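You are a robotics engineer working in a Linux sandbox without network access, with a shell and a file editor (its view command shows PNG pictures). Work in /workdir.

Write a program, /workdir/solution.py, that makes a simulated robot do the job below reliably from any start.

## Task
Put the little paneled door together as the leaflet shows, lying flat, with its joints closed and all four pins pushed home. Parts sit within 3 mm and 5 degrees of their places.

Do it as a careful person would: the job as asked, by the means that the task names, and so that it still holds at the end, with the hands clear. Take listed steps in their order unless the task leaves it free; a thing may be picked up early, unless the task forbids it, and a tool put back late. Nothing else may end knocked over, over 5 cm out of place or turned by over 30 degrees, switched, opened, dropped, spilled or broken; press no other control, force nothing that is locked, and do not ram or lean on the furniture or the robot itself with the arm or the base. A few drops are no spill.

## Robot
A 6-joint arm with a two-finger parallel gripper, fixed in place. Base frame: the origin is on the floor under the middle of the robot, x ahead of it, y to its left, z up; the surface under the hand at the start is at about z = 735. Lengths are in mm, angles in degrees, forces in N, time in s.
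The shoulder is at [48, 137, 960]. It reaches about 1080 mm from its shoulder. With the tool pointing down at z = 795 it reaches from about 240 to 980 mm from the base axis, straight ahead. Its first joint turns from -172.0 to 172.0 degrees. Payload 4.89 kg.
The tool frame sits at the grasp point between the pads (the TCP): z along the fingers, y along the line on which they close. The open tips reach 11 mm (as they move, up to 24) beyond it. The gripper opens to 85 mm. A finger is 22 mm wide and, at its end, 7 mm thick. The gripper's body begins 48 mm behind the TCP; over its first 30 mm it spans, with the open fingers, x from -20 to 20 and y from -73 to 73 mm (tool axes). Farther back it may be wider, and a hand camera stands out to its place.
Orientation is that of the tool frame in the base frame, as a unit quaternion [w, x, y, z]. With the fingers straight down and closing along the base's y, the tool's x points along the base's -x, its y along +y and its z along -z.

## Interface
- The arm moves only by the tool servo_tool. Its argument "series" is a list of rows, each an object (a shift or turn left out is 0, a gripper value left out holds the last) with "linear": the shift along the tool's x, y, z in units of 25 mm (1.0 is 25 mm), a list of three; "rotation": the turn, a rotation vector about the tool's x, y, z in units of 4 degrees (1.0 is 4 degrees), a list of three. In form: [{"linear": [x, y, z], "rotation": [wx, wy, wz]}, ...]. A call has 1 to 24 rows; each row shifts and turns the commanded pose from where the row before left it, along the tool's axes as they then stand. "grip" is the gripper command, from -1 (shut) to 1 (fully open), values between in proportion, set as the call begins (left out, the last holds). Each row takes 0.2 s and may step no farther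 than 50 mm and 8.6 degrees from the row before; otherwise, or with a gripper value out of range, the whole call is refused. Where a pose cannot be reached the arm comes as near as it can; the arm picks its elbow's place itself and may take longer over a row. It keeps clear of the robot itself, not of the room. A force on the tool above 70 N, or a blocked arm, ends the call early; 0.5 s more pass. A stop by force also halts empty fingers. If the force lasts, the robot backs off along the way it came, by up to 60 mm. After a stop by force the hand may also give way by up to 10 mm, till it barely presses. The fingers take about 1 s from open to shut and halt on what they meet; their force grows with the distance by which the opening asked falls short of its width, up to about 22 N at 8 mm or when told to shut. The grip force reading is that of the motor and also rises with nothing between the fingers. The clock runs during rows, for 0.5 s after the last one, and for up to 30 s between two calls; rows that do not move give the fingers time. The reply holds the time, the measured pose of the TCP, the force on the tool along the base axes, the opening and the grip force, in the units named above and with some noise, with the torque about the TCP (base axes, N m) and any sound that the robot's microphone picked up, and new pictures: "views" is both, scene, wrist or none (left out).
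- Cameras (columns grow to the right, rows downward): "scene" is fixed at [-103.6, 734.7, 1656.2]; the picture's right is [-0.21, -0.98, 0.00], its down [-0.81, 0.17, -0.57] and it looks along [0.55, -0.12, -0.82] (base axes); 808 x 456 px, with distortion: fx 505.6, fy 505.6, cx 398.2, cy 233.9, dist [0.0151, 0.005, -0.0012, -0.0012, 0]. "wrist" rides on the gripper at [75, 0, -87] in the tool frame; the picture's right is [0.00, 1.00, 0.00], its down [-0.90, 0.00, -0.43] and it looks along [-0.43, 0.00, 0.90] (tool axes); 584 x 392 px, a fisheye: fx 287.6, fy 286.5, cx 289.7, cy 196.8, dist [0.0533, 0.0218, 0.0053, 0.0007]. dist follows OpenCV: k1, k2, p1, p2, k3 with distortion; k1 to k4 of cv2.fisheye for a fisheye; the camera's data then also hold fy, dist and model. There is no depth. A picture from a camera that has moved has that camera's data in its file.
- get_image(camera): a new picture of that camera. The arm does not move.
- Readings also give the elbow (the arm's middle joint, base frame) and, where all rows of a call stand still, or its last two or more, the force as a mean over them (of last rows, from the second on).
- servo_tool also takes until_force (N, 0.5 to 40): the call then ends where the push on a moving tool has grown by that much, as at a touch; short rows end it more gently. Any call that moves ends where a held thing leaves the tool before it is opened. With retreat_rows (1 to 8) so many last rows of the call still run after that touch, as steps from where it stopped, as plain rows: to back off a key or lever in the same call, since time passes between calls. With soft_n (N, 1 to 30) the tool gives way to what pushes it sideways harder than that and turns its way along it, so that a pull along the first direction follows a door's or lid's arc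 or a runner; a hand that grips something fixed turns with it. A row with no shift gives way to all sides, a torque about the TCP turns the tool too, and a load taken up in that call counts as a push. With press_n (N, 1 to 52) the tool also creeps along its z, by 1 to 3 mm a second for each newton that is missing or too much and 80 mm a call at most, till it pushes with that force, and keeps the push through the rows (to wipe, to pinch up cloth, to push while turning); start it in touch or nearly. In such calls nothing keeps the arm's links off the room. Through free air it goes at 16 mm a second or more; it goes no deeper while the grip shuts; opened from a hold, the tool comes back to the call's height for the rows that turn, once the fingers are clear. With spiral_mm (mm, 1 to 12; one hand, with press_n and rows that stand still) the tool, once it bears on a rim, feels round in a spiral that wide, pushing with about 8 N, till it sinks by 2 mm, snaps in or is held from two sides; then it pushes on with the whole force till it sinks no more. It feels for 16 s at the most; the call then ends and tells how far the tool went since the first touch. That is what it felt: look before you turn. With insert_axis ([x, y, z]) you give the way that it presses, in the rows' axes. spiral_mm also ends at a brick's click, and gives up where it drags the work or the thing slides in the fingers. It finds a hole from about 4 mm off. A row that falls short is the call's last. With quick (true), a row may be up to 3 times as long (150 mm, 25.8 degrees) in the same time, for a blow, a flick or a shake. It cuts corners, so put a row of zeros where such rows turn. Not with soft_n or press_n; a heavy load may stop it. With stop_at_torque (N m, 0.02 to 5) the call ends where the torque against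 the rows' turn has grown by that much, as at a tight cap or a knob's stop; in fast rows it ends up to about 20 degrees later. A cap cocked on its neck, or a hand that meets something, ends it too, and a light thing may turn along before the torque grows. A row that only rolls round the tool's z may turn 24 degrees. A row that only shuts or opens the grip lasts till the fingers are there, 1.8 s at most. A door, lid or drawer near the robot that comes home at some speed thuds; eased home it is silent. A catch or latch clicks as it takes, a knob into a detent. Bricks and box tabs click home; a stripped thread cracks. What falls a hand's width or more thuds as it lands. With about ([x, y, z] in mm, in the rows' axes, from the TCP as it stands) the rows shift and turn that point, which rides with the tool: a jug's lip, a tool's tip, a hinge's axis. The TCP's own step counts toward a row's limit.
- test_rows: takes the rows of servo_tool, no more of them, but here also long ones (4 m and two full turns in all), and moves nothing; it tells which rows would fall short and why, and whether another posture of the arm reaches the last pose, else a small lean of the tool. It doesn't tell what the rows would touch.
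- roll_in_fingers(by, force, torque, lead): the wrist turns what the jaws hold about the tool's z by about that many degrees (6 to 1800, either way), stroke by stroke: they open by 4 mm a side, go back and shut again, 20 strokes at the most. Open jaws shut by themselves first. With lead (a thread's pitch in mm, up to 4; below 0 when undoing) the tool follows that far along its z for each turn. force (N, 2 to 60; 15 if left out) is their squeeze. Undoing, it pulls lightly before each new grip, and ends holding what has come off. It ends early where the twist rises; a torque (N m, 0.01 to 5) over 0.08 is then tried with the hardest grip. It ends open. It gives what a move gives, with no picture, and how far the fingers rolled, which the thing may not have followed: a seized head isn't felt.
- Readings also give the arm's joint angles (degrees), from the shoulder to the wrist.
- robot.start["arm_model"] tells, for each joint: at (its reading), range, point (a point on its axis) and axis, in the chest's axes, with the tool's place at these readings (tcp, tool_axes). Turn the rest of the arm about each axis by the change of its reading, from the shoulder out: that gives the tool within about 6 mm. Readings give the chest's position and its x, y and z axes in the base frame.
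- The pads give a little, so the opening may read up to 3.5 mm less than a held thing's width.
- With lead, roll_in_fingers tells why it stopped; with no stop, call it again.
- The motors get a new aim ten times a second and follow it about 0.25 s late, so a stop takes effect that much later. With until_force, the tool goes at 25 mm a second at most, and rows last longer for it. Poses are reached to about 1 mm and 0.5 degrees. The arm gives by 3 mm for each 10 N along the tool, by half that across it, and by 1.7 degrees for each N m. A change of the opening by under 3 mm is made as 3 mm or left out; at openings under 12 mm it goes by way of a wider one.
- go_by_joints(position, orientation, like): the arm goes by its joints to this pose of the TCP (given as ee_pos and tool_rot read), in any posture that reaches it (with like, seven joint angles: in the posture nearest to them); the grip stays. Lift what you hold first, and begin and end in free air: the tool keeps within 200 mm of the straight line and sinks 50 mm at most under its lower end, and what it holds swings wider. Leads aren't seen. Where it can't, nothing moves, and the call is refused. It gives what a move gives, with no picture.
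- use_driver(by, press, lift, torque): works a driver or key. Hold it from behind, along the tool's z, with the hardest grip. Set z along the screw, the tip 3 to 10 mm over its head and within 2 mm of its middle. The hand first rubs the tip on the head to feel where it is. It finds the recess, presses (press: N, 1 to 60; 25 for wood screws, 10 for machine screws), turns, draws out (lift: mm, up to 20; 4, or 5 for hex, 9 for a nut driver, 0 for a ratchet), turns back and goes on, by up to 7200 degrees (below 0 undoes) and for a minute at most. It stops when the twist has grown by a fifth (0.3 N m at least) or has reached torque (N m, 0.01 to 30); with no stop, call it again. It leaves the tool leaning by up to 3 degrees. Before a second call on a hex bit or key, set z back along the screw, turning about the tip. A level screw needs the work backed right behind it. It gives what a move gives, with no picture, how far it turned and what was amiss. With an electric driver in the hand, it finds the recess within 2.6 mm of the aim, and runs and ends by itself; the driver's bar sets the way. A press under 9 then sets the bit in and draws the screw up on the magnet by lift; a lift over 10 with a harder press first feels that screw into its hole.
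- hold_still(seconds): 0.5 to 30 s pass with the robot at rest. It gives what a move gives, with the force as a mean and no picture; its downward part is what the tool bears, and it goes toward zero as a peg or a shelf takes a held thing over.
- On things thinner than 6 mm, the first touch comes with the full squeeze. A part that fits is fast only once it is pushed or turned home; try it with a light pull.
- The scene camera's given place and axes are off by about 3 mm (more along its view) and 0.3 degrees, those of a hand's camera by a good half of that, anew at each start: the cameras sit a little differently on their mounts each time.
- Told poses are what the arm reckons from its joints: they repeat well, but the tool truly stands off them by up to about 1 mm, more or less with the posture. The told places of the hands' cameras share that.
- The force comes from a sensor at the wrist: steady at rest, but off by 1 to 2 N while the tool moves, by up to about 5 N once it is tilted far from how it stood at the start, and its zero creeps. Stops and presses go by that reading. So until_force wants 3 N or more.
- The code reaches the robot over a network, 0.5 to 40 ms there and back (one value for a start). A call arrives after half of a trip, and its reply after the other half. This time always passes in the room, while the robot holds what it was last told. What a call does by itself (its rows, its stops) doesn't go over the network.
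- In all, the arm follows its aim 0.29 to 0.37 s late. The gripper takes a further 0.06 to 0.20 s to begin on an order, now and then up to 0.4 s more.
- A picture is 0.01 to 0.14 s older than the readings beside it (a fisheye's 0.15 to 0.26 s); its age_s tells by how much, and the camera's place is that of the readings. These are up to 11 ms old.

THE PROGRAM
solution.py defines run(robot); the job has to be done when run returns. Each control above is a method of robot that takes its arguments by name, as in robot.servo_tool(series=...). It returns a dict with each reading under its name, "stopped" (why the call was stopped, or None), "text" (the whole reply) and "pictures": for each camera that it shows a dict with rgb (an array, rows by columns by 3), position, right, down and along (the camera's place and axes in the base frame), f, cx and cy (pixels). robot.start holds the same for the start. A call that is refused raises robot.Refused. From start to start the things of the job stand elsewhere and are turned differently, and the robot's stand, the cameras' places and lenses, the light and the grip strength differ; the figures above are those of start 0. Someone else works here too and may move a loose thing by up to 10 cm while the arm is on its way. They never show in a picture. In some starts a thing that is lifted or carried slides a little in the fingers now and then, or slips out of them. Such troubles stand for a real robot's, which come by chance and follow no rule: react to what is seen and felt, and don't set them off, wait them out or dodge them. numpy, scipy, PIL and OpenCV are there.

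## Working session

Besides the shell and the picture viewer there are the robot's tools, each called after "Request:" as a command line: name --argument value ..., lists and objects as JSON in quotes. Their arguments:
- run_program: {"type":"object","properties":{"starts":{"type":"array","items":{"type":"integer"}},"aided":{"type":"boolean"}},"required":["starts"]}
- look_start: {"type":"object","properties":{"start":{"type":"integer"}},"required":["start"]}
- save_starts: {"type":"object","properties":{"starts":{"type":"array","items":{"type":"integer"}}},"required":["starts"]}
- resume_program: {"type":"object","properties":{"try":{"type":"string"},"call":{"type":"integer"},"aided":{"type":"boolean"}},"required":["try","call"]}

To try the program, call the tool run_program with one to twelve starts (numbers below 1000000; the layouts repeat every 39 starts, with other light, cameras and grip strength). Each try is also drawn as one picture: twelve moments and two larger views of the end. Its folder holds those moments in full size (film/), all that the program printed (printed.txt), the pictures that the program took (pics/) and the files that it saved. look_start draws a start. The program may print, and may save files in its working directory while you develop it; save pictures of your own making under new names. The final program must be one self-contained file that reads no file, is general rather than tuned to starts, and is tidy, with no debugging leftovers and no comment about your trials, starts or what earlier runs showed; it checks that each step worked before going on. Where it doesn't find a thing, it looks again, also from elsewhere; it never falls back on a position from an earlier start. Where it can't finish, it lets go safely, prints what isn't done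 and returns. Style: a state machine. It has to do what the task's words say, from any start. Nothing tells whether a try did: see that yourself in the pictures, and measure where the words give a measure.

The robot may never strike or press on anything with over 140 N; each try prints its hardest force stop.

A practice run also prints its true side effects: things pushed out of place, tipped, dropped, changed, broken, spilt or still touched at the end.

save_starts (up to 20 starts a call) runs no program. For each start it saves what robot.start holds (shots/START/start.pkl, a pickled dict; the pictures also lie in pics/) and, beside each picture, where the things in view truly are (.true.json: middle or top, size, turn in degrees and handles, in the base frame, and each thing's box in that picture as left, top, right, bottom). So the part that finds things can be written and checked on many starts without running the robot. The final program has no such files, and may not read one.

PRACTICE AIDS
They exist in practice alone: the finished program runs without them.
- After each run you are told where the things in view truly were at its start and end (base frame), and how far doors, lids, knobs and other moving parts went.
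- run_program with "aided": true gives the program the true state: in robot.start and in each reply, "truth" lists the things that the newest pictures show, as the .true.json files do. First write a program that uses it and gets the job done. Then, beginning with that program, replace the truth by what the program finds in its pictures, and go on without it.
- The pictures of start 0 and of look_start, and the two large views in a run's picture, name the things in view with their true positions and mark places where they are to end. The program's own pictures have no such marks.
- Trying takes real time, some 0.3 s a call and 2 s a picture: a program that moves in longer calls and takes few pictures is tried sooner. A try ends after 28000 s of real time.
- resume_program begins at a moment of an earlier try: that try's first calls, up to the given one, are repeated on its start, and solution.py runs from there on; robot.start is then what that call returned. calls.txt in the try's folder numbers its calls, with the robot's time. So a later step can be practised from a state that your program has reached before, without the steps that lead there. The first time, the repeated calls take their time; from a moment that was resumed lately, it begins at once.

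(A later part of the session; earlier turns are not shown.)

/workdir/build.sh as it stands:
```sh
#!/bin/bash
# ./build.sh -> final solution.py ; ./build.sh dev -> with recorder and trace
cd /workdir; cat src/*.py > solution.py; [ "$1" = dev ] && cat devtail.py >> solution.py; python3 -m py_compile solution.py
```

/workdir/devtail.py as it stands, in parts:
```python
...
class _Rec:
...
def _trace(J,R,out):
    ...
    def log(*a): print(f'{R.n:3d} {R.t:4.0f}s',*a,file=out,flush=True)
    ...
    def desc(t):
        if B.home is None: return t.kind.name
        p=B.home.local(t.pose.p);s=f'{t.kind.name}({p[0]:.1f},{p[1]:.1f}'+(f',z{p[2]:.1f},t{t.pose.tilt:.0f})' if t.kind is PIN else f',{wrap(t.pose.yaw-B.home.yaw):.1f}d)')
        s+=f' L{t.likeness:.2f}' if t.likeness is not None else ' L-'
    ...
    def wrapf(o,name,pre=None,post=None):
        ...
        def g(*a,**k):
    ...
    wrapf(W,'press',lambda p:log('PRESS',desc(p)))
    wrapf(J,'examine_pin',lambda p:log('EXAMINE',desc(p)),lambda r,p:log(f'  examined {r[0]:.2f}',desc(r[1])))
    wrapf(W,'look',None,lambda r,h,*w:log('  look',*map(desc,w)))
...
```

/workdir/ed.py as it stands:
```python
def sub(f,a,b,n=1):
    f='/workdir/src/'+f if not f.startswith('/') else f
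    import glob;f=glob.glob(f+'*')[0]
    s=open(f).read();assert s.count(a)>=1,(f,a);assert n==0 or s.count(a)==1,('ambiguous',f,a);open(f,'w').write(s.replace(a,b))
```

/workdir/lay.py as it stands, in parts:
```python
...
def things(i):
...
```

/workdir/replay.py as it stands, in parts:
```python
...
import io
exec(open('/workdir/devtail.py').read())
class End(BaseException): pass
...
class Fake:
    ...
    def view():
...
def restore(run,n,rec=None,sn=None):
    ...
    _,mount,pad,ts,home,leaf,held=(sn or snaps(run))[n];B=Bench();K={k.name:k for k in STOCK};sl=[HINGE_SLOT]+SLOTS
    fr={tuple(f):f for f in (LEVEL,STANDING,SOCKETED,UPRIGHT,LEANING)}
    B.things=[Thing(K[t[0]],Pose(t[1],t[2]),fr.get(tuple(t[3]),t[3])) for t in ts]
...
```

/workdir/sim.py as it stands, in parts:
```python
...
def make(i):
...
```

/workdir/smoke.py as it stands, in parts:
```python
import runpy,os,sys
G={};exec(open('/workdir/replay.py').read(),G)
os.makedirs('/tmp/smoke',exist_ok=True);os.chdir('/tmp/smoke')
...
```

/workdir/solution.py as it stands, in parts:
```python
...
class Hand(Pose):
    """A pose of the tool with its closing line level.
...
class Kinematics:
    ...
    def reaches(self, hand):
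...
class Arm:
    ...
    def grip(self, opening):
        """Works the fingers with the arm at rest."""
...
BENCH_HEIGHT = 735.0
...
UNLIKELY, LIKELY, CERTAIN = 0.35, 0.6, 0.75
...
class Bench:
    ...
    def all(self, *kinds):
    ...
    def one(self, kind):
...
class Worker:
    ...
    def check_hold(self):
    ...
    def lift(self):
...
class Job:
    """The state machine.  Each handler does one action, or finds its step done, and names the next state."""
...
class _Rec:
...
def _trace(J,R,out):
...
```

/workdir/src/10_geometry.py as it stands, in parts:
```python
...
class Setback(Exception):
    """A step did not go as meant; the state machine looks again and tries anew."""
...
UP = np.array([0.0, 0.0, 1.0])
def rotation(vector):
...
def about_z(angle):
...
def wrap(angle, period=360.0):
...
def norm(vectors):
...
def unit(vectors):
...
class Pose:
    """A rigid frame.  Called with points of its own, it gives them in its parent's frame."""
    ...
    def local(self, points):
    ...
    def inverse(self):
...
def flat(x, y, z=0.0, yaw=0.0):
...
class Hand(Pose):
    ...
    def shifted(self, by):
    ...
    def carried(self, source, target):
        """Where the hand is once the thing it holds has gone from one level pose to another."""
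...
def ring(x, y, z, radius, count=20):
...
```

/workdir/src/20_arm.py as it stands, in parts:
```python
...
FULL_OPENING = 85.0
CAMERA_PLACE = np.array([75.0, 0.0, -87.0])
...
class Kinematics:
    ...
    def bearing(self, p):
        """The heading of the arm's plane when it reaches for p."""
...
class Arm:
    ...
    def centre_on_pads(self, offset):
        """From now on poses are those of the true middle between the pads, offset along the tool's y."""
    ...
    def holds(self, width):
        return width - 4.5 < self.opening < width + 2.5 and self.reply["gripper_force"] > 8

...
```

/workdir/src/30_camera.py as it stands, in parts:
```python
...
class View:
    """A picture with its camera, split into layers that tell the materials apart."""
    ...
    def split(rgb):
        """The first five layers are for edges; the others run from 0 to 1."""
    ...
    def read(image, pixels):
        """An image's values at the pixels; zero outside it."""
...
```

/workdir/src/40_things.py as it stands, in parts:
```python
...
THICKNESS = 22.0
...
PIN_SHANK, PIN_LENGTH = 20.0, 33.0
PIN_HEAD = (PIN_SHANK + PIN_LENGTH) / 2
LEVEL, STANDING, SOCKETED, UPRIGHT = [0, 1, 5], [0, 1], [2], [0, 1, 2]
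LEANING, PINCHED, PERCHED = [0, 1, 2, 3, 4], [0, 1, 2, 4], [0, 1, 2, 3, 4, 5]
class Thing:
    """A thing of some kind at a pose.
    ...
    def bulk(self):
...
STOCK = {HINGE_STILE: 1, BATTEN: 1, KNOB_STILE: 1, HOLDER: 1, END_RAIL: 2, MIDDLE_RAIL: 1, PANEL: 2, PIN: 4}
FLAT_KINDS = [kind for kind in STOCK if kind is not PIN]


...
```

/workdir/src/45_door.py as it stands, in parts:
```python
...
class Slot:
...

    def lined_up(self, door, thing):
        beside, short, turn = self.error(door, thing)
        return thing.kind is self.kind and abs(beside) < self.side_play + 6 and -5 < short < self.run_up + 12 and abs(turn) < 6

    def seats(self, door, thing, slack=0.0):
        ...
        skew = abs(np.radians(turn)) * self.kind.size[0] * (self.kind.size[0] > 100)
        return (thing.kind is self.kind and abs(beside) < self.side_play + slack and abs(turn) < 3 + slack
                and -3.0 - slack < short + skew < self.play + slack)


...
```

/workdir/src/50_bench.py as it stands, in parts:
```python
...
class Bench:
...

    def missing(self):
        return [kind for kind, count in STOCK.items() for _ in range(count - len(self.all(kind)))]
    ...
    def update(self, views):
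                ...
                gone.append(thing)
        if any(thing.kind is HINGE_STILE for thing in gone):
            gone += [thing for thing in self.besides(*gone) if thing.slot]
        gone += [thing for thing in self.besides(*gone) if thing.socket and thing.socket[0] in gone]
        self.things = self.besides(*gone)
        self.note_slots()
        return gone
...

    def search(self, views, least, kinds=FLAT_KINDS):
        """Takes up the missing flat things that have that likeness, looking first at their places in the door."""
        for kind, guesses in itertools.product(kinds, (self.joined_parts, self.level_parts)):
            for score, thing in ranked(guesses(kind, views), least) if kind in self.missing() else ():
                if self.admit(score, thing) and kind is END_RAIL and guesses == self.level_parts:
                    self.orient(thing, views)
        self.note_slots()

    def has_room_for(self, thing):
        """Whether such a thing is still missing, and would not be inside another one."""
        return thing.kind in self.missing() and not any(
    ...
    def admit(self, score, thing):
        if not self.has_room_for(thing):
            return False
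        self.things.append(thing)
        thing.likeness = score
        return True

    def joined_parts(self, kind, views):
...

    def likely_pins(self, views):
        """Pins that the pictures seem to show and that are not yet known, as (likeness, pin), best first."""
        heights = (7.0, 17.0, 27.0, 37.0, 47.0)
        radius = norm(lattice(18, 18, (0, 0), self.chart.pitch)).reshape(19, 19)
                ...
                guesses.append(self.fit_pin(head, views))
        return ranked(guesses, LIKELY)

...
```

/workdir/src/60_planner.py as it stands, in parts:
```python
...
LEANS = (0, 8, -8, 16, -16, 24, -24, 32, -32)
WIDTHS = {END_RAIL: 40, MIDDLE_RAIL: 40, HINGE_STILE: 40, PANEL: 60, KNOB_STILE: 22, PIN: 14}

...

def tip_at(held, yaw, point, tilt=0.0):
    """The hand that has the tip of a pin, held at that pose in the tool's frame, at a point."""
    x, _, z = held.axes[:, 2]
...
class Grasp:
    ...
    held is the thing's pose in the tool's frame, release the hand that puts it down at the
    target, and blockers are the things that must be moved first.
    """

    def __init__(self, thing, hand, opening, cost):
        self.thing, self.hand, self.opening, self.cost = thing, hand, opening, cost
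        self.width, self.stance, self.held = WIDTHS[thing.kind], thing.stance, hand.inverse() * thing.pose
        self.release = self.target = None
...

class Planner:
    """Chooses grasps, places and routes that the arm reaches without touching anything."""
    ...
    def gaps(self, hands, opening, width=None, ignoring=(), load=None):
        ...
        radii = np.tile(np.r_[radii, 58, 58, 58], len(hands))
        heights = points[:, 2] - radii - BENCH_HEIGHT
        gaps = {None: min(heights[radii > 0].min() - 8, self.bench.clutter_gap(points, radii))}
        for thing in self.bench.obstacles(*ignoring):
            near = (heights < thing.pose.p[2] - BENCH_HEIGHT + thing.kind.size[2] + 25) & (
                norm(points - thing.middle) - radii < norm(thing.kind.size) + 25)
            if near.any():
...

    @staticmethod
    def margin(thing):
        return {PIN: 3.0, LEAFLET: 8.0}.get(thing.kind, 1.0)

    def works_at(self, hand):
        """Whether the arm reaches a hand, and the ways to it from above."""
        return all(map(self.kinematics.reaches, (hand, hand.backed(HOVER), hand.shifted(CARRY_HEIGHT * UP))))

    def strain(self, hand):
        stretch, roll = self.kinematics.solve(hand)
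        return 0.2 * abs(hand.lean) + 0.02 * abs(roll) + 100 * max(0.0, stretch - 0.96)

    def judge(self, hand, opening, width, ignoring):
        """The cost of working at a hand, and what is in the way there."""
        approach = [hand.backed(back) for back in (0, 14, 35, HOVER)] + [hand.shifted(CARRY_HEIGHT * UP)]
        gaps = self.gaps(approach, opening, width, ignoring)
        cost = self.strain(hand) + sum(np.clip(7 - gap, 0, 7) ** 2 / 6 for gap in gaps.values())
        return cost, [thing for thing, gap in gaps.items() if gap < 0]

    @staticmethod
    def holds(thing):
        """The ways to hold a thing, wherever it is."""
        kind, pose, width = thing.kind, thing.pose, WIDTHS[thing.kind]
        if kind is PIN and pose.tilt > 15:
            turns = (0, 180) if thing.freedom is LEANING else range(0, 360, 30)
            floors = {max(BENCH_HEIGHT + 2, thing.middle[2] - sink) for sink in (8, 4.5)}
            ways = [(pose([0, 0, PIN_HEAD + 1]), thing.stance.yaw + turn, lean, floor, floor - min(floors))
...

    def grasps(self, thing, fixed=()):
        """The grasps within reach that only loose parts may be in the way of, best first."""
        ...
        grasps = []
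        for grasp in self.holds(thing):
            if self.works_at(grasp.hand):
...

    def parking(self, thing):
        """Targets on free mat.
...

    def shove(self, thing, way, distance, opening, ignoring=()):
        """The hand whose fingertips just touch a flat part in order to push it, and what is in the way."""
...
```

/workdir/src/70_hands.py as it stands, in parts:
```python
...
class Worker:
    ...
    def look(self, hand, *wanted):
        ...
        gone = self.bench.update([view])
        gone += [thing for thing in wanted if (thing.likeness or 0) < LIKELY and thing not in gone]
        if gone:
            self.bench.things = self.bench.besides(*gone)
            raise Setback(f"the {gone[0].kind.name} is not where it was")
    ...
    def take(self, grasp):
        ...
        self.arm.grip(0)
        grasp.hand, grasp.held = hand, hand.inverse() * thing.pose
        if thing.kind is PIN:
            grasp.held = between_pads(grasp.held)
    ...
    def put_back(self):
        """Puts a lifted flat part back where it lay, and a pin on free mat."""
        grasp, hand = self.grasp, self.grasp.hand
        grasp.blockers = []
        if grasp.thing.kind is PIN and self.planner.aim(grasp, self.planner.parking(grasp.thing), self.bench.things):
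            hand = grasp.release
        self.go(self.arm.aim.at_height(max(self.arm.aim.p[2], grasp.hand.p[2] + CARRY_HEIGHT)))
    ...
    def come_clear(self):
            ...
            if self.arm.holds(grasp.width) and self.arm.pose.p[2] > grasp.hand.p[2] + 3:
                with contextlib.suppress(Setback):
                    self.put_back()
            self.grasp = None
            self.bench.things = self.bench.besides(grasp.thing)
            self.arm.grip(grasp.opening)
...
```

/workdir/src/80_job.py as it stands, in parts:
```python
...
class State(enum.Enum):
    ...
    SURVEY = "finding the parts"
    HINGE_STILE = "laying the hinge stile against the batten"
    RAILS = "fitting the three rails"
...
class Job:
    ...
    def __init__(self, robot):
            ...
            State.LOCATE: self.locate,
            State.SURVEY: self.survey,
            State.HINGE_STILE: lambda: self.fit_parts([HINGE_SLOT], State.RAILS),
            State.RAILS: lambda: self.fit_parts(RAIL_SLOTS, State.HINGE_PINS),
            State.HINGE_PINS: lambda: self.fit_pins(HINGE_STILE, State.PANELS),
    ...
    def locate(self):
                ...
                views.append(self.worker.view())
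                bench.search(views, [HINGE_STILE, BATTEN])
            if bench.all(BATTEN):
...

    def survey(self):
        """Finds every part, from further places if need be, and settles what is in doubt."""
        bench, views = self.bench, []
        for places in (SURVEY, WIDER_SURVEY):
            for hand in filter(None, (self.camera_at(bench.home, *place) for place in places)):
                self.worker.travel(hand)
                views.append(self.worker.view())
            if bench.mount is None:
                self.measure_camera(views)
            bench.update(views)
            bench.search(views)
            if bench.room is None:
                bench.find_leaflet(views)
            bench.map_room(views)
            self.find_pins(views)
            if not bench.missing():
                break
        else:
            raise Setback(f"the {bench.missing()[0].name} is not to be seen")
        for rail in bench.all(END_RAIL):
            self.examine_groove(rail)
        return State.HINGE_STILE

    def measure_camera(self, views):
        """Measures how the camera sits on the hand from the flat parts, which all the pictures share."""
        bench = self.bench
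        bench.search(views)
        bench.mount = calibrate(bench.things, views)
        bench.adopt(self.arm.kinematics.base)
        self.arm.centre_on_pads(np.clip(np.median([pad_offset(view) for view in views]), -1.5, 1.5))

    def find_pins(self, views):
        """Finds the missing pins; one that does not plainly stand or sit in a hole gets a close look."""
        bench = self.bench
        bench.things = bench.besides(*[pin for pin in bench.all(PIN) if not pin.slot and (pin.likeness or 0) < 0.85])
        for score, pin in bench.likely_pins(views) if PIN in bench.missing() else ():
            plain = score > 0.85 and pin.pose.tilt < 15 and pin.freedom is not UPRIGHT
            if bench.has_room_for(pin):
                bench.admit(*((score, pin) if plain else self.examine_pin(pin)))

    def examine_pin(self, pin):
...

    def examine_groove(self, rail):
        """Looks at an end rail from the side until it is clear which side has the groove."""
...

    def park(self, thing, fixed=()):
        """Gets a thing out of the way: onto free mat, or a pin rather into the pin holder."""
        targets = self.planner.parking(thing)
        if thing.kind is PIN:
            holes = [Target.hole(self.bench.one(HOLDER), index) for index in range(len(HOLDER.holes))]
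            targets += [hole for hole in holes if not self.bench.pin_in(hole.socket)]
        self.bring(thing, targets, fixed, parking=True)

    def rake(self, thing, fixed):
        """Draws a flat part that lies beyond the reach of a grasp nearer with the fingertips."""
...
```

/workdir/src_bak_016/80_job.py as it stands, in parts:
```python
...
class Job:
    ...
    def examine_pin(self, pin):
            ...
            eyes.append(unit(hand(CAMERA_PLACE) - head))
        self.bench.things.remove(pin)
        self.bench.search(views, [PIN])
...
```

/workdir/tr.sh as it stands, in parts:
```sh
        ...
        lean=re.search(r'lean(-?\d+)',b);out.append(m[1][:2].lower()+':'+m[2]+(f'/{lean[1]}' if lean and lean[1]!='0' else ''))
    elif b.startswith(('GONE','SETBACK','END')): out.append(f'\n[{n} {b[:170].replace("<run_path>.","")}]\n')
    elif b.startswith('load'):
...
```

```bash
cd /workdir; export OMP_NUM_THREADS=1 OPENBLAS_NUM_THREADS=1; cat runs/01[5-8]_*/trace.txt | grep '  look .' | grep -o 'L[01]\.[0-9]*' | sort | uniq -c | head -20 | tr '\n' ' '; cat > e3.py <<'E'
exec(open('ed.py').read())
# ---- arm
sub('20','return width - 4.5 < self.opening < width + 2.5 and','return abs(self.opening - width) < 0.15 * width + 2 and')
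# ---- door
sub('45','''    def lined_up(self, door, thing):
        beside, short, turn = self.error(door, thing)
        return thing.kind is self.kind and abs''','''    def suits(self, thing):
        return thing.kind is self.kind and thing.freedom is LEVEL

    def lined_up(self, door, thing):
        beside, short, turn = self.error(door, thing)
        return self.suits(thing) and abs''')
sub('45','return (thing.kind is self.kind and abs(beside)','return (self.suits(thing) and abs(beside)')
# ---- bench
sub('50','''    def missing(self):''','''    def perched(self):
        return [thing for thing in self.things if thing.freedom is PERCHED]

    def doubtful(self, *kinds):
        return [thing for thing in self.all(*kinds) if not thing.slot and (thing.likeness or 0) < PLAIN]

    def forget(self, *things):
        """Drops things from what is known, together with those that they hold; gives all of them."""
        gone = list(things)
        if any(thing.kind is HINGE_STILE for thing in gone):
            gone += [thing for thing in self.besides(*gone) if thing.slot]
        gone += [thing for thing in self.besides(*gone) if thing.socket and thing.socket[0] in gone]
        self.things = self.besides(*gone)
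        return gone

    def missing(self):''')
sub('50','''        if any(thing.kind is HINGE_STILE for thing in gone):
            gone += [thing for thing in self.besides(*gone) if thing.slot]
        gone += [thing for thing in self.besides(*gone) if thing.socket and thing.socket[0] in gone]
        self.things = self.besides(*gone)
        self.note_slots()''','''        gone = self.forget(*gone)
        self.note_slots()''')
sub('50','''            for score, thing in ranked(guesses(kind, views), least) if kind in self.missing() else ():
                if self.admit(score, thing) and kind is END_RAIL and guesses == self.level_parts:
                    self.orient(thing, views)
        self.note_slots()
''','''            for score, thing in ranked(guesses(kind, views), least) if kind in self.missing() else ():
                self.admit(score, thing)
        self.note_slots()
        for rail in self.all(END_RAIL):
            if rail.slot is None and rail.groove_evidence == 0:
                self.orient(rail, views)
''')
sub('50','''        if not self.has_room_for(thing):
            return False
        self.things.append(thing)
        thing.likeness = score
        return True
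''','''        if self.has_room_for(thing):
            self.things.append(thing)
            thing.likeness = score
''')
sub('50','''    def likely_pins(self, views):
        """Pins that the pictures seem to show and that are not yet known, as (likeness, pin), best first."""
''','''    def guesses(self, kind, views):
        """Things of a kind that the pictures seem to show and that are not yet known, as (likeness, thing), best first."""
        found = self.pins(views) if kind is PIN else self.level_parts(kind, views) + self.perched_parts(kind, views)
        distinct = []
        for score, thing in ranked(found, LIKELY):
            if all(norm(thing.middle - other.middle) > 8 for _, other in distinct):
                distinct.append((score, thing))
        return distinct

    def pins(self, views):
''')
sub('50','return ranked(guesses, LIKELY)','return guesses')
# ---- planner
sub('60','KNOB_STILE: 22, PIN: 14}','KNOB_STILE: 22, HOLDER: 76, PIN: 14}')
sub('60','''def tip_at(held, yaw, point, tilt=0.0):
    """The hand that has the tip of a pin, held at that pose in the tool's frame, at a point."""''','''def setting(held, yaw, point, tilt=0.0):
    """The hand that sets a thing, held at that pose in the tool's frame, on a point: upright unless tilted."""''')
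sub('70','tip_at(','setting(',0)
s=open('src/60_planner.py').read()
a=s.index('    def __init__(self, thing, hand, opening, cost)');b=s.index('class Planner')
s=s[:a]+'''    def __init__(self, thing, hand, width, opening, cost):
        self.thing, self.hand, self.width, self.opening, self.cost = thing, hand, width, opening, cost
        self.stance, self.held = thing.stance, hand.inverse() * thing.pose
        self.release = self.target = None
        self.blockers = []

    def releases(self, target):
        """The hands that bring the thing to a target; they let a pin go early if the fingers are in the way."""
        pose = target.pose
        if self.thing.kind is not PIN:
            return [setting(self.held, self.hand.turn + pose.yaw - self.stance.yaw, pose.p)]
        if self.width == PIN_LENGTH:
            return [self.hand.carried(self.stance, flat(*pose([0, 0, PIN_HEAD]), pose.yaw))] * bool(pose.tilt > 15)
        surface = pose.p[2] + PIN_SHANK if target.socket else BENCH_HEIGHT
        ways = [(0, -pose.tilt), (180, pose.tilt)] if pose.tilt > 15 else [(turn, 0) for turn in range(0, 360, 30)]
        hands = [setting(self.held, pose.yaw + turn, pose.p, tilt) for turn, tilt in ways]
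        early = [max(0.0, surface + 1.5 - fingertip_height(hand, self.width)) for hand in hands]
        return [hand.shifted(by * UP) for hand, by in zip(hands, early) if by < PIN_SHANK - 8 and abs(hand.lean) < 66]


'''+s[b:]
a=s.index('    @staticmethod\n    def holds(thing)');b=s.index('    def grasps(self')
s=s[:a]+'''    @staticmethod
    def holds(thing):
        """The ways to hold a thing, wherever it is; a fallen pin may also be taken by its ends."""
        kind, pose, width, stance = thing.kind, thing.pose, WIDTHS[thing.kind], thing.stance
        if kind is PIN and pose.tilt > 15:
            floors = {max(BENCH_HEIGHT + 2, thing.middle[2] - sink) for sink in (8, 4.5)}
            ways = [(pose([0, 0, PIN_HEAD + 1]), turn, lean, width, floor, floor - min(floors))
                    for turn in ((0, 180) if thing.freedom is LEANING else range(0, 360, 30))
                    for lean in range(-64, 65, 8) for floor in floors]
            ways += [(pose([0, 0, PIN_LENGTH / 2]) + aside * stance.axes[:, 1] + 2 * UP, turn, 0, PIN_LENGTH, floor, 25 + abs(aside))
                     for aside in (0, 6.5, -6.5) for turn in (90, -90) for floor in floors if abs(pose.tilt - 85) < 15]
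        elif kind is PIN:
            ways = [(thing.middle, turn, lean, width, pose.p[2] + PIN_SHANK + 1.8 - sink * abs(lean), 0.5 * sink * abs(lean))
                    for turn in range(0, 360, 15) for lean in LEANS for sink in {0, 0.2 * (abs(lean) > 10)}]
        elif kind is KNOB_STILE:
            knob, slant = pose([0, 0, 36]), stance.local(stance.p + pose.axes[:, 2])
            ways = [(knob, turn, lean, width, knob[2] - 10 + 10 * norm(slant[:2]), 60 * abs(slant @ about_z(turn)[:, 1]))
                    for turn in range(0, 360, 15) for lean in LEANS]
        else:
            points = [(pose([x, 0, THICKNESS / 2]), 0.25 * abs(x)) for x in (0, 10, -10, 20, -20, 30, -30)]
            ways = [(point, turn, lean, width, point[2] - 8, cost) for point, cost in points for turn in (0, 180) for lean in LEANS]
        return [Grasp(thing, pinch(point, stance.yaw + turn, lean, width, floor), width,
                      min(width + spare, FULL_OPENING), cost + (20 - spare) / 2)
                for point, turn, lean, width, floor, cost in ways for spare in (20, 10)]

'''+s[b:]
a=s.index('    def parking(self');b=s.index('    def shove(self')
s=s[:a]+'''    def spots(self, thing, footprint, yaws, near):
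        """Level targets on free mat for that footprint, if possible within near of the robot's base."""
        chart, room = self.bench.chart, self.free_room(thing, SLOTS)
        spots = chart.points[room > thing.kind.size[1] + 6][::23]
        spots = spots[chart.frame.local(spots)[:, 1] < 0]
        way = 0.01 * norm(spots - thing.pose.p) + 0.5 * np.clip(norm(spots[:, :2] - self.kinematics.base[:2]) - near, 0, None)
        targets = []
        for yaw in yaws:
            gap = View.read(room, chart.cells(spots[:, None] + footprint @ about_z(yaw).T)).min(1, initial=40.0)
            cost = np.clip(30 - gap, 0, None) ** 2 / 15 + way
            targets += [Target(flat(*spots[i], yaw), cost[i]) for i in np.argsort(cost)[:12:4] if gap[i] > 6]
        return targets

    def parking(self, thing):
        """Targets out of the way: for a pin the holder's holes, or else free mat.

        An end rail is laid across the arm, so that the wrist can take it from either end.
        """
        bench = self.bench
        if thing.kind is PIN:
            holes = [Target.hole(holder, index) for holder in bench.all(HOLDER) for index in range(len(HOLDER.holes))]
            return [hole for hole in holes if not bench.pin_in(hole.socket)] + [
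                Target(spot.pose, spot.cost + 25) for spot in self.spots(thing, ring(0, 0, 0, 20), [0], 760)]
        length, width, _ = thing.kind.size
        footprint = np.vstack([face(length, width, 0), face(10, width + 16 * (thing.kind is not KNOB_STILE), 0)])
        yaws = [yaw for yaw in bench.home.yaw + np.arange(0, 360, 15) if thing.kind is not END_RAIL
                or abs(wrap(yaw - self.kinematics.bearing(bench.home.p), 180)) > 40]
        return self.spots(thing, footprint, yaws, 840)

    def layings(self, pin):
        """Targets at which a fallen pin lies so that it can be stood up from there."""
        targets, parking = [], self.parking(pin)
        footprint = np.vstack([ring(20, 0, 0, 24), face((20, 60), 15, 0)])
        for spot in self.spots(pin, footprint, self.kinematics.bearing(pin.pose.p) + np.arange(90, 271, 30), 800):
            pose = spot.pose * Pose([0, 0, 3], rotation([0, 80, 0]))
            grasp = self.transfer(Thing(PIN, pose, LEANING), parking, self.bench.things)
            if grasp:
                targets.append(Target(pose, spot.cost + grasp.cost))
        return targets

'''+s[b:]
open('src/60_planner.py','w').write(s)
sub('60','''        heights = points[:, 2] - radii - BENCH_HEIGHT
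        gaps = {None: min(heights[radii > 0].min() - 8,''','''        lows = points[:, 2] - radii
        gaps = {None: min(lows[radii > 0].min() - BENCH_HEIGHT - 8,''')
sub('60','''            near = (heights < thing.pose.p[2] - BENCH_HEIGHT + thing.kind.size[2] + 25) & (
                norm(points - thing.middle) - radii < norm(thing.kind.size) + 25)''','''            near = (lows < thing.bulk[:, 2].max() + 25) & (norm(points - thing.middle) - radii < norm(thing.kind.size) + 25)''')
# ---- hands
sub('70','(thing.likeness or 0) < LIKELY and thing not in gone]','(thing.likeness or 0) < CERTAIN and thing not in gone]')
sub('70','self.bench.things = self.bench.besides(*gone)','self.bench.forget(*gone)')
sub('70','''        grasp.hand, grasp.held = hand, hand.inverse() * thing.pose
        if thing.kind is PIN:''','''        grasp.hand, grasp.stance, grasp.held = hand, thing.stance, hand.inverse() * thing.pose
        if grasp.width == WIDTHS[PIN]:''')
sub('70','''        """Puts a lifted flat part back where it lay, and a pin on free mat."""
        grasp, hand = self.grasp, self.grasp.hand
        grasp.blockers = []
        if grasp.thing.kind is PIN and self.planner.aim(grasp, self.planner.parking(grasp.thing), self.bench.things):
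            hand = grasp.release''','''        """Puts a lifted part back where it lay flat, and anything else on free mat."""
        grasp, hand = self.grasp, self.grasp.hand
        if grasp.thing.freedom is not LEVEL:
            grasp.blockers = []
            if self.planner.aim(grasp, [spot for spot in self.planner.parking(grasp.thing) if not spot.socket], self.bench.things):
                hand = grasp.release''')
sub('70','contextlib.suppress(Setback)','contextlib.suppress(Exception)')
sub('70','self.bench.things = self.bench.besides(grasp.thing)','self.bench.forget(grasp.thing)')
sub('70','self.bench.things.remove(pin)','self.bench.forget(pin)')
# ---- job
sub('80','''    HINGE_STILE = "laying''','''    RECOVER = "taking a fallen part off the others"
    HINGE_STILE = "laying''')
sub('80','''            State.SURVEY: self.survey,
''','''            State.SURVEY: self.survey,
            State.RECOVER: self.recover,
''')
sub('80','bench.search(views, [HINGE_STILE, BATTEN])','bench.search(views, LIKELY, [HINGE_STILE, BATTEN])')
s=open('src/80_job.py').read()
a=s.index('    def survey(self');b=s.index('    def examine_groove(self')
s=s[:a]+'''    def survey(self):
        """Finds every part, from further places if need be, and settles what is in doubt."""
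        bench, views = self.bench, []
        for places, distrusted in ((SURVEY, [PIN]), (WIDER_SURVEY, [PIN, HOLDER, *LOOSE_KINDS])):
            for hand in filter(None, (self.camera_at(bench.home, *place) for place in places)):
                self.worker.travel(hand)
                views.append(self.worker.view())
            if bench.mount is None:
                self.measure_camera(views)
            bench.update(views)
            bench.forget(*bench.doubtful(*distrusted))
            bench.search(views, PLAIN)
            for kind in STOCK:
                self.find(kind, views)
            bench.map_room(views)
            if bench.perched():
                return State.RECOVER
            if not bench.missing() and not bench.doubtful(*LOOSE_KINDS):
                break
        if bench.missing():
            raise Setback(f"the {bench.missing()[0].name} is not to be seen")
        for rail in bench.all(END_RAIL):
            self.examine_groove(rail)
        return State.HINGE_STILE

    def measure_camera(self, views):
        """Measures how the camera sits on the hand from the flat parts, which all the pictures share."""
        bench = self.bench
        bench.search(views, LIKELY)
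        bench.mount = calibrate(bench.things, views)
        bench.adopt(self.arm.kinematics.base)
        bench.find_leaflet(views)
        bench.things = bench.all(BATTEN)
        self.arm.centre_on_pads(np.clip(np.median([pad_offset(view) for view in views]), -1.5, 1.5))

    def find(self, kind, views):
        """Finds the missing things of a kind; all but a plainly standing pin get a close look first."""
        bench = self.bench
        for score, thing in bench.guesses(kind, views)[:8] if kind in bench.missing() else ():
            plain = score > PLAIN and thing.pose.tilt < 15 and thing.freedom in (STANDING, SOCKETED)
            if bench.has_room_for(thing):
                score, thing = (score, thing) if plain else self.examine(thing)
                if score >= CERTAIN:
                    bench.admit(score, thing)

    def examine(self, thing):
        """Fits a thing anew in close pictures from three sides; gives its likeness and the thing."""
        middle, views, eyes = thing.middle, [], []
        for _ in range(3):
            hand = self.planner.vantage(middle, lambda eye: min([1.0] + [norm(unit(eye) - other) for other in eyes])
                                        - norm(eye) / 400)
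            self.worker.travel(hand)
            views.append(self.worker.view())
            eyes.append(unit(hand(CAMERA_PLACE) - middle))
        return self.bench.fit_pin(middle, views) if thing.kind is PIN else self.bench.fit_part(thing.kind, thing.pose, views)

    def recover(self):
        """Lays a part that has come to rest on other things on free mat."""
        if not self.bench.perched():
            return State.SURVEY
        part = max(self.bench.perched(), key=lambda thing: thing.middle[2])
        self.park(part, [thing for thing in self.bench.besides(part) if thing.distance(part.bulk).min() < 4])
        return State.RECOVER

'''+s[b:]
a=s.index('    def park(self');b=s.index('    def rake(self')
s=s[:a]+'''    def park(self, thing, fixed=()):
        """Gets a thing out of the way; a pin that cannot be stood up from where it is gets a better place to lie."""
        targets = self.planner.parking(thing)
        if thing.kind is PIN and not self.planner.transfer(thing, targets, fixed):
            targets = self.planner.layings(thing)
        self.bring(thing, targets, fixed, parking=True)

'''+s[b:]
open('src/80_job.py','w').write(s)
sub('40','''FLAT_KINDS = [kind for kind in STOCK if kind is not PIN]
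''','''LOOSE_KINDS = [HINGE_STILE, KNOB_STILE, END_RAIL, MIDDLE_RAIL, PANEL]
''')
sub('50','kinds=FLAT_KINDS):','kinds=tuple(STOCK)[:-1]):')
s=open('devtail.py').read()
s=s.replace("wrapf(J,'examine_pin'","wrapf(J,'examine'")
s=s.replace("else f',{wrap(t.pose.yaw-B.home.yaw):.1f}d)')","else f',{wrap(t.pose.yaw-B.home.yaw):.1f}d'+(f',PERCHED z{p[2]:.0f} t{t.pose.tilt:.0f})' if t.freedom is PERCHED else ')'))")
open('devtail.py','w').write(s)
s=open('replay.py').read()
s=s.replace("(LEVEL,STANDING,SOCKETED,UPRIGHT,LEANING)","(LEVEL,STANDING,SOCKETED,UPRIGHT,LEANING,PERCHED)")
open('replay.py','w').write(s)
E
python3 e3.py; cat sim.py; cat smoke.py
```

```text
      1 L0.70       1 L0.83       1 L0.85       2 L0.88       1 L0.90       3 L0.92       1 L0.94       1 L0.95      20 L0.97       8 L0.98      20 L0.99     530 L1.00 """planner dry run on true layouts"""
exec(open('dev.py').read())
import lay,types
H=json.load(open('hinge.json'))
def make(i):
    st=pickle.load(open(f'shots/{i}/start.pkl','rb'))
    robot=types.SimpleNamespace(start=st,Refused=KeyError)
    J=Job(robot);B=J.bench;T=lay.things(i)
    B.things=true_things(T)
    door=flat(*H[str(i)],735,-51.4)
    if B.all(HINGE_STILE): door=B.one(HINGE_STILE).pose
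    else: B.things.append(Thing(HINGE_STILE,door))
    if not B.all(HOLDER): B.things.append(Thing(HOLDER,door*flat(-217,-223)))
    B.things.append(Thing(BATTEN,door*BATTEN_PLACE));B.adopt(J.arm.kinematics.base)
    l=[t for t in T if t['name']=='leaflet' and abs(door.local(t['centre'])[0])<250]
    B.leaflet=Thing(LEAFLET,flat(*l[0]['centre'][:2],735,l[0]['yaw'])*flat(0,-96.5) if l else door*flat(20,85))
    if any(B.leaflet.distance(t.bulk).min()<0 for t in B.things): B.leaflet.pose=door*flat(70,105)
    for p in B.all(PIN):
        p.freedom=STANDING
        if p.tilt:
            a=door.axes@([-.97,.17,.16] if p.tilt>60 else [0,-.656,.755]);p.pose=pin_pose(np.r_[p.pose.p[:2],735+2.5+26.5*a[2]]+10*a*[1,1,0],unit(a));p.freedom=LEANING
    L=door.local(B.chart.points);mat=((L[...,0]>-310)&(L[...,0]<340)&(L[...,1]>-345)).astype(np.uint8)
    fo=(((L[...,0]>400)&(L[...,1]<-90)&(L[...,1]>-180))|(norm(L[...,:2]-[410,-255])<22)|((L[...,0]<-445)&(abs(L[...,1]+165)<20))).astype(np.uint8)
    B.room,B.clutter=(cv2.distanceTransform(f,cv2.DIST_L2,5)*2 for f in(mat,1-fo))
    B.note_slots()
    W=J.worker;P=J.planner;log=[];J.log=log;J.here=J.camera_at(B.home,*SURVEY[-1])
    J.expo=[]
    def expo(st,g):
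        room=P.free_room(g.thing);hs=[h for a,b in zip(st,st[1:]) for h in line(a,b,25)];k=g.thing.kind
        r=[View.read(room,B.chart.cells((h*g.held)(k.bulk))).min()<1 for h in hs];return sum(r),len(r)
    def via(goal,g=None):
        t0=time.time();r=P.route(J.here,goal,g);st=[J.here]+[P.kinematics.unwound(s) for s in r]
        hs=[h for a,b in zip(st,st[1:]) for h in line(a,b,25)]
        gp=min(P.gaps(hs,*((g.width,None,[g.thing],g.held(g.thing.kind.bulk)) if g else (85,))).values())
        if gp<2 or not all(map(P.kinematics.reaches,hs)): log.append(f'!route{gp:.0f}')
        if g: J.expo.append((g.thing.kind is PIN,*expo([st[0],st[-1]],g),*expo(st,g),time.time()-t0))
        J.here=st[-1]
    def tag(g): return g.thing.kind.name.split()[0][:3]+(f'/{g.hand.lean}' if g.hand.lean else '')+(f'>{g.release.lean:.0f}' if abs(g.release.lean-g.hand.lean)>1 else '')+('*' if g.opening-g.width<15 else '')
    def hop(g):
        via(g.hand.backed(HOVER));J.here=P.kinematics.unwound(g.hand.shifted(56*UP))
        via(g.release.shifted(56*UP),g);J.here=P.kinematics.unwound(g.release.backed(HOVER))
    def carry(g):
        hop(g);g.thing.pose=g.target.pose
        if g.thing.kind is PIN: g.thing.pose=g.release*g.held;g.thing.freedom=LEANING if g.thing.pose.tilt>15 else STANDING
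        log.append(('' if any(s.lined_up(door,g.thing) for s in SLOTS) else 'P:')+tag(g))
    def slide(g,s):
        via(g.hand.backed(HOVER));g.thing.pose=g.target.pose;B.note_slots()
        if g.hand.lean: log.append('s'+tag(g))
    def push(t,h,way,dist,op):
        via(h.shifted(-8*way).backed(HOVER));t.pose=Pose(t.pose.p+way*dist,t.pose.axes);B.note_slots()
        if op==36: log.append(f'RAKE{dist}/{h.lean}')
    def plug(g):
        s=g.target.socket
        hop(g);g.thing.pose=flat(0,0,0);B.seat(g.thing,s);log.append(('P:' if s[0].kind is HOLDER else '')+tag(g))
    def press(p):
        h=P.pressing(p.socket[0].mouth(p.socket[1])+13*UP);p.slot=p.socket
    W.carry,W.slide,W.push,W.plug,W.press=carry,slide,push,plug,press
    return J
if __name__=='__main__':
  for i in [int(a) for a in sys.argv[1:]]:
    J=make(i);st=State.HINGE_STILE;t0=time.time();miss=[k.name for k in J.bench.missing()]
    try:
        for n in range(300):
            st=J.handlers[st]()
            if st is State.INSPECT or len(J.log)>30: break
    except (Setback,ValueError) as e: J.log.append(f'FAIL {st.name} {e}')
    print(i,miss or '','%.0fs'%(time.time()-t0),' '.join(J.log),[np.array(J.expo)[np.array(J.expo)[:,0]==k,1:].sum(0).round().tolist() for k in (0,1)],flush=True)
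import runpy,os,sys
G={};exec(open('/workdir/replay.py').read(),G)
os.makedirs('/tmp/smoke',exist_ok=True);os.chdir('/tmp/smoke')
R=G['Fake'](sys.argv[1] if len(sys.argv)>1 else '013_start11',int(sys.argv[2]) if len(sys.argv)>2 else 45)
try: runpy.run_path('/workdir/solution.py')['run'](R)
except G['End']: print('smoke ok up to call',R.n)
```

```bash
cd /workdir; export OMP_NUM_THREADS=1 OPENBLAS_NUM_THREADS=1; cat > e3.py <<'E'
exec(open('ed.py').read())
sub('50','''    def doubtful(self, *kinds):
        return [thing for thing in self.all(*kinds) if not thing.slot and (thing.likeness or 0) < PLAIN]
''','''    def doubtful(self):
        """What the last pictures hardly bore out; flat things are excused while a missing one may lie on them."""
        excused = any(kind is not PIN for kind in self.missing())
        return [thing for thing in self.besides(*self.all(BATTEN))
                if not thing.slot and (thing.likeness or 0) < PLAIN and (thing.kind is PIN or not excused)]
''')
sub('80','for places, distrusted in ((SURVEY, [PIN]), (WIDER_SURVEY, [PIN, HOLDER, *LOOSE_KINDS])):','for places in (SURVEY, WIDER_SURVEY):')
sub('80','bench.doubtful(*distrusted)','bench.doubtful()')
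sub('80','bench.doubtful(*LOOSE_KINDS)','bench.doubtful()')
sub('40','''LOOSE_KINDS = [HINGE_STILE, KNOB_STILE, END_RAIL, MIDDLE_RAIL, PANEL]
''','')
E
python3 e3.py; cat > simpin.py <<'E'
"""planner dry run: one pin is dropped at a random place once the rails are in"""
exec(open('sim.py').read().split("if __name__")[0])
import copy
def drop(J,rng,wall):
    B=J.bench;pin=B.loose_pins()[0];pin.socket=None
    while True:
        p=B.home([rng.uniform(-380,330),rng.uniform(-320,40),0]);pose=flat(*p,rng.uniform(0,360))*Pose([-26,0,3],rotation([0,81,0]))
        pin.pose,pin.freedom=pose,LEANING
        d=min(o.distance(pin.bulk).min() for o in B.obstacles(pin))
        if d>0 and (d<3 or not wall): return pin
for i in [int(a) for a in sys.argv[2:]]:
    J=make(i);st=State.HINGE_STILE
    while st is not State.HINGE_PINS: st=J.handlers[st]()
    B=J.bench;keep=[(t,t.pose,t.freedom,t.slot,t.socket) for t in B.things];rng=np.random.default_rng(i)
    for k in range(int(sys.argv[1])):
        for t,a,b,c,d in keep: t.pose,t.freedom,t.slot,t.socket=a,b,c,d
        pin=drop(J,rng,k%2);J.log.clear();t0=time.time();w=f'{np.round(B.home.local(pin.middle)[:2])} h{wrap(pin.stance.yaw-B.home.yaw):.0f}'
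        try:
            while not B.joined(pin) and len(J.log)<8: J.bring(pin,[Target.hole(B.one(HINGE_STILE),k//2%2)])
        except Setback as e: J.log.append(f'FAIL {e}')
        print(i,'wall'*(k%2),w,'%.0fs'%(time.time()-t0),' '.join(J.log),flush=True)
E
(python3 simpin.py 16 2 > /tmp/a.txt &  python3 simpin.py 16 14 > /tmp/b.txt; wait); cat /tmp/a.txt /tmp/b.txt
```

```text
2  [-315. -104.] h-46 1s pin/-32>49
2 wall [-126. -288.] h106 6s P:pin pin/-32>49
2  [-207. -131.] h-156 1s pin/-32>49
2 wall [ 215. -194.] h-4 2s P:kno pin/-32>49
2  [-344. -132.] h144 5s P:pin pin/16>-65
2 wall [  88. -240.] h-19 2s P:pan pin/-32>49
2  [-315.  -57.] h90 36s P:pan P:pin pin/-32>48
2 wall [ 59. -88.] h-63 18s FAIL there is no way to move the pin
2  [151.  -3.] h23 1s pin/-40>41
2 wall [-225. -156.] h105 0s pin/-32>49
2  [276. -87.] h85 2s P:kno pin/-32>49
2 wall [-348.  -65.] h-32 6s P:pan P:pin pin/-32>49
2  [   5. -286.] h-16 1s pin/-32>49
2 wall [  95. -261.] h122 2s P:pan pin/-32>49
2  [  72. -181.] h-17 1s pin/-32>49
2 wall [ 278. -165.] h123 2s P:kno pin/-32>49
14  [161. -62.] h-140 1s pin/-32>49
14 wall [-236.  -31.] h-67 1s P:pan pin/32>-49
14  [-272. -301.] h26 0s pin/-32>49
14 wall [ 115. -117.] h-145 21s FAIL there is no way to move the pin
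14  [  26. -153.] h75 21s P:pin pin/-32>49
14 wall [-46. -37.] h32 20s FAIL there is no way to move the pin
14  [ 134. -223.] h-143 2s P:kno pin/-32>49
14 wall [-282. -235.] h164 0s pin/-32>49
14  [ 195. -313.] h112 2s P:kno pin/-32>49
14 wall [-192.  -21.] h91 22s P:pin pin/-32>48
14  [319. -38.] h-159 1s pin/-32>49
14 wall [-61. -42.] h131 22s FAIL there is no way to move the pin
14  [-115. -189.] h-160 1s pin/-32>49
14 wall [138.  30.] h116 22s FAIL there is no way to move the pin
14  [-131. -260.] h92 0s pin/-32>49
14 wall [-163. -102.] h14 0s pin/-48>33*
```

```bash
cd /workdir; export OMP_NUM_THREADS=1 OPENBLAS_NUM_THREADS=1; cat > e3.py <<'E'
exec(open('ed.py').read())
sub('60','''    target, and blockers are the things that must be moved first.
    """

    def __init__(self, thing, hand, width, opening, cost):
        self.thing, self.hand, self.width, self.opening, self.cost = thing, hand, width, opening, cost
''','''    target, and blockers are the things that must be moved first.  In a rough grasp the thing
    may turn as the fingers close.
    """

    def __init__(self, thing, hand, width, spare, cost, rough=False):
        self.thing, self.hand, self.width, self.rough = thing, hand, width, rough
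        self.opening, self.cost = min(width + spare, FULL_OPENING), cost + (20 - spare) / 2
''')
sub('60','if self.width == PIN_LENGTH:','if self.rough:')
sub('60','''"""The ways to hold a thing, wherever it is; a fallen pin may also be taken by its ends."""''','''"""The ways to hold a thing, wherever it is."""''')
sub('60','''            ways = [(pose([0, 0, PIN_HEAD + 1]), turn, lean, width, floor, floor - min(floors))
                    for turn in ((0, 180) if thing.freedom is LEANING else range(0, 360, 30))
                    for lean in range(-64, 65, 8) for floor in floors]
            ways += [(pose([0, 0, PIN_LENGTH / 2]) + aside * stance.axes[:, 1] + 2 * UP, turn, 0, PIN_LENGTH, floor, 25 + abs(aside))
                     for aside in (0, 6.5, -6.5) for turn in (90, -90) for floor in floors if abs(pose.tilt - 85) < 15]
''','''            ways = [(pose([0, 0, PIN_HEAD + 1]), turn, lean, floor, floor - min(floors))
                    for turn in ((0, 180) if thing.freedom is LEANING else range(0, 360, 30))
                    for lean in range(-64, 65, 8) for floor in floors]
''')
sub('60','floors = {max(BENCH_HEIGHT + 2, thing.middle[2] - sink) for sink in (8, 4.5)}','floors = {max(BENCH_HEIGHT + 2, round(thing.middle[2] - sink)) for sink in (8, 4.5)}')
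sub('60','turn, lean, width, pose.p[2]','turn, lean, pose.p[2]')
sub('60','turn, lean, width, knob[2]','turn, lean, knob[2]')
sub('60','''            points = [(pose([x, 0, THICKNESS / 2]), 0.25 * abs(x)) for x in (0, 10, -10, 20, -20, 30, -30)]
            ways = [(point, turn, lean, width, point[2] - 8, cost) for point, cost in points for turn in (0, 180) for lean in LEANS]
        return [Grasp(thing, pinch(point, stance.yaw + turn, lean, width, floor), width,
                      min(width + spare, FULL_OPENING), cost + (20 - spare) / 2)
                for point, turn, lean, width, floor, cost in ways for spare in (20, 10)]
''','''            ways = [(pose([x, 0, THICKNESS / 2]), turn, lean, pose([x, 0, 3])[2], 0.25 * abs(x))
                    for x in (0, 10, -10, 20, -20, 30, -30) for turn in (0, 180) for lean in LEANS]
        return [Grasp(thing, pinch(point, stance.yaw + turn, lean, width, floor), width, spare, cost)
                for point, turn, lean, floor, cost in ways for spare in (20, 10)]

    def rough_holds(self, pin):
        """Ways to get a fallen pin away from the door or the holder, with the fingers closing along their sides."""
        grasps = []
        for turn, aside in itertools.product(range(0, 360, 15), (0, 4, -4, 7.5, -7.5)):
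            frame = flat(*pin.middle, self.bench.home.yaw + turn) * flat(aside, 0)
            x, y, _ = frame.local(pin.bulk).T
            low, high = y[abs(x) < 13].min(), y[abs(x) < 13].max()
            hand = pinch(frame([0, (low + high) / 2, 0]), frame.yaw, 0, high - low, max(BENCH_HEIGHT + 2, frame.p[2] - 5))
            grasps.append(Grasp(pin, hand, high - low, 8, 130 + abs(aside), rough=True))
        return grasps
''')
sub('60','for grasp in self.holds(thing):','for grasp in self.holds(thing) + (self.rough_holds(thing) if thing.freedom is LEANING else []):')
sub('70','''        if grasp.width == WIDTHS[PIN]:
''','''        if grasp.rough:
            grasp.width = max(self.arm.opening, 7.5)
        elif thing.kind is PIN:
''')
sub('60','''            grasp = self.transfer(Thing(PIN, pose, LEANING), parking, self.bench.things)
            if grasp:
                targets.append(Target(pose, spot.cost + grasp.cost))
        return targets
''','''            grasp = len(targets) < 5 and self.transfer(Thing(PIN, pose, LEANING), parking, self.bench.things)
            if grasp:
                targets.append(Target(pose, spot.cost + grasp.cost))
        return targets
''')
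sub('60','''        for spot in self.spots(pin, footprint, self.kinematics.bearing(pin.pose.p) + np.arange(90, 271, 30), 800):
''','''        spots = self.spots(pin, footprint, self.kinematics.bearing(pin.pose.p) + np.arange(120, 241, 20), 800)
        for spot in sorted(spots, key=lambda spot: spot.cost):
''')
s=open('sim.py').read()
s=s.replace("('*' if g.opening-g.width<15 else '')","('R' if g.rough else '*' if g.opening-g.width<15 else '')")
open('sim.py','w').write(s)
E
python3 e3.py; sed -i 's/pin=drop(J,rng,k%2)/pin=drop(J,rng,1)/; s/for o in B.obstacles(pin))$/for o in B.obstacles(pin));f=min(o.distance(pin.bulk).min() for o in B.things if o not in B.loose())/; s/(d<3 or not wall)/f<4/' simpin.py; (python3 simpin.py 16 2 > /tmp/a.txt &  python3 simpin.py 16 14 > /tmp/b.txt; wait); cat /tmp/a.txt /tmp/b.txt
```

```text
2  [-154.   13.] h-139 1s pin/-32>49
2 wall [ -75. -160.] h-53 1s pin/-32>49
2  [ 59. -88.] h-63 8s P:pinR pin/-32>49
2 wall [-225. -156.] h105 0s pin/-32>49
2  [122. -57.] h152 7s P:pinR pin/-32>49
2 wall [131.  -7.] h-81 7s P:pinR pin/-32>49
2  [-138. -101.] h172 1s pin/-32>49
2 wall [ 56. -32.] h37 7s FAIL there is no way to move the pin
2  [ -66. -124.] h-106 7s P:pinR pin/-32>49
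2 wall [ -67. -141.] h-57 0s pin/-48>33
2  [-103. -163.] h-89 0s pin/32>-49
2 wall [ -25. -131.] h52 7s P:pinR pin/-32>49
2  [-177. -268.] h87 8s P:pinR pin/-32>49
2 wall [  16. -158.] h-73 1s pin/-32>49
2  [-120.  -40.] h-20 8s P:pinR pin/-32>49
2 wall [ 115. -121.] h155 8s P:pinR pin/-32>49
14  [ 115. -117.] h-145 7s P:pinR pin/-32>49
14 wall [-46. -37.] h32 6s FAIL there is no way to move the pin
14  [-282. -235.] h164 1s pin/-32>49
14 wall [-61. -42.] h131 6s FAIL there is no way to move the pin
14  [138.  30.] h116 7s P:pinR pin/-32>49
14 wall [  31. -100.] h179 8s P:pinR pin/40>-41
14  [119. -21.] h-99 6s FAIL there is no way to move the pin
14 wall [-120.   -6.] h-24 7s FAIL there is no way to move the pin
14  [-133.   14.] h58 7s P:pinR pin/-32>49
14 wall [-31. -52.] h13 7s P:pinR pin/40>-41
14  [-30. -94.] h95 7s P:pinR pin/-32>49
14 wall [ -33. -137.] h-144 1s pin/-48>33
14  [-243. -273.] h82 7s P:pinR pin/40>-41
14 wall [ 31. -66.] h-154 8s P:pinR pin/40>-41
14  [ -28. -134.] h-126 7s P:pinR pin/-32>49
14 wall [  92. -151.] h-145 7s P:pinR pin/-32>49
```

```bash
cd /workdir; export OMP_NUM_THREADS=1 OPENBLAS_NUM_THREADS=1; cat > droptail.py <<'E'
def run(robot):
    R=_Rec(robot);J=Job(R);_trace(J,R,open('trace.txt','w'));W,B,P=J.worker,J.bench,J.planner
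    J.MAX_SETBACKS=12;rng=np.random.default_rng(SEED+int(robot.start['ee_pos'][0]*10));left={'flat':NFLAT,'pin':NPIN};lift=W.lift;last=[None]
    def lifted():
        lift();g=W.grasp;a=g.thing;key='pin' if a.kind is PIN else 'flat'
        if not left[key] or a is last[0] or a.freedom not in (LEVEL,STANDING,SOCKETED) or rng.random()<.3: return
        for k in range(60):
            under=[t for t in B.besides(a) if norm(t.pose.p[:2])<850 and t.kind is not BATTEN and (t.kind is not PIN or key=='flat')]
            b=under[rng.integers(len(under))];d=b.kind.size[:2]+(12 if a.kind is PIN else 15);p=b.pose([*rng.uniform(-d,d),0])
            if not -250<B.home.local(p)[1]<-10: continue
            h=J.arm.aim;h=Hand([p[0],p[1],h.p[2]],h.turn+rng.uniform(-40,40),h.lean)
            if J.arm.kinematics.reaches(h) and min(P.gaps([h],60,None,[a],g.held(a.kind.bulk)).values())>3: break
        else: return
        W.travel(h);J.arm.grip(85);left[key]-=1;J.log('DROP',a.kind.name,'on',b.kind.name,np.round(B.home.local(p)[:2]));W.check_hold()
    W.lift=lifted
    J.run();J.log('END')
E
cat > mkdrop.sh <<'E'
#!/bin/bash
cd /workdir; ./build.sh dev; echo "SEED,NFLAT,NPIN=$1,$2,$3" >> solution.py; cat droptail.py >> solution.py
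E
chmod +x mkdrop.sh; sed -i "s/b.startswith(('GONE','SETBACK','END'))/b.startswith(('GONE','SETBACK','END','DROP','examined'))/; s/b\[:170\].replace(\"<run_path>.\",\"\")/b.replace(\"<run_path>.\",\"\").replace(\"a move was stopped: stopped in\",\"\").replace(\"; the commanded pose is now the measured one\",\"\")[:150]/" tr.sh; ./mkdrop.sh 1 2 2;  python3 smoke.py 018_start14 19 | tail -3; grep -A13 SURVEY /tmp/smoke/trace.txt
```

```text
While fitting the three rails: the middle rail is not where it was.
smoke ok up to call 19
 17   30s SURVEY mount [-0.44  0.02 -1.35 -0.2   0.09  0.07] pads 0.52
 17   30s       batten(0.0,32.7,0.0d) L1.00 
 17   30s       hinge stile(-0.3,0.3,0.1d) L1.00 SET 
 17   30s       knob stile(81.4,-204.6,-102.5d) L1.00 
 17   30s       pin holder(-214.9,-225.3,0.0d) L1.00 
 17   30s       end rail(339.6,-65.1,100.2d) L1.00 g1.9
 17   30s       end rail(-336.0,19.8,-97.8d) L1.00 g1.5
 17   30s       middle rail(199.9,-54.1,66.0d) L1.00 
 17   30s       panel(-181.1,-83.9,147.4d) L0.98 
 17   30s       panel(318.1,-211.8,97.3d) L0.96 
 17   30s       pin(-322.7,-198.3,z0.0,t0) L1.00 
 17   30s       pin(-286.1,-108.8,z0.0,t0) L1.00 
 17   30s       pin(-278.7,-157.7,z0.0,t0) L1.00 
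 17   30s       pin(-97.1,-312.1,z0.0,t0) L0.98 
```

```bash
cd /workdir; export OMP_NUM_THREADS=1 OPENBLAS_NUM_THREADS=1; tail -4 /tmp/smoke/trace.txt | cut -c1-200; awk '$1>=17 && $1<=22' runs/018_start14/trace.txt | tail -7| cut -c1-150
```

```text
 17   30s       pin(-278.7,-157.7,z0.0,t0) L1.00 
 17   30s       pin(-97.1,-312.1,z0.0,t0) L0.98 
 17   30s CARRY middle rail(199.9,-54.1,66.0d) L1.00 turn66 lean0 op60 cost0 -> (-0,-105)
 19   44s SETBACK the middle rail is not where it was @ ['carry', 'take', 'look_at', 'look']
 21   50s       panel(-181.1,-83.9,147.4d) L- 
 21   50s       panel(141.2,224.1,-0.6d) L- 
 21   50s       pin(-322.7,-198.3,z0.0,t0) L- 
 21   50s       pin(-286.2,-109.5,z0.0,t0) L- 
 21   50s       pin(-278.7,-158.6,z0.0,t0) L- 
 21   50s       pin(-97.1,-312.1,z0.0,t0) L- 
 21   50s CARRY middle rail(199.8,-53.6,65.9d) L1.00 turn66 lean0 op60 cost0 -> (-0,-105)
```

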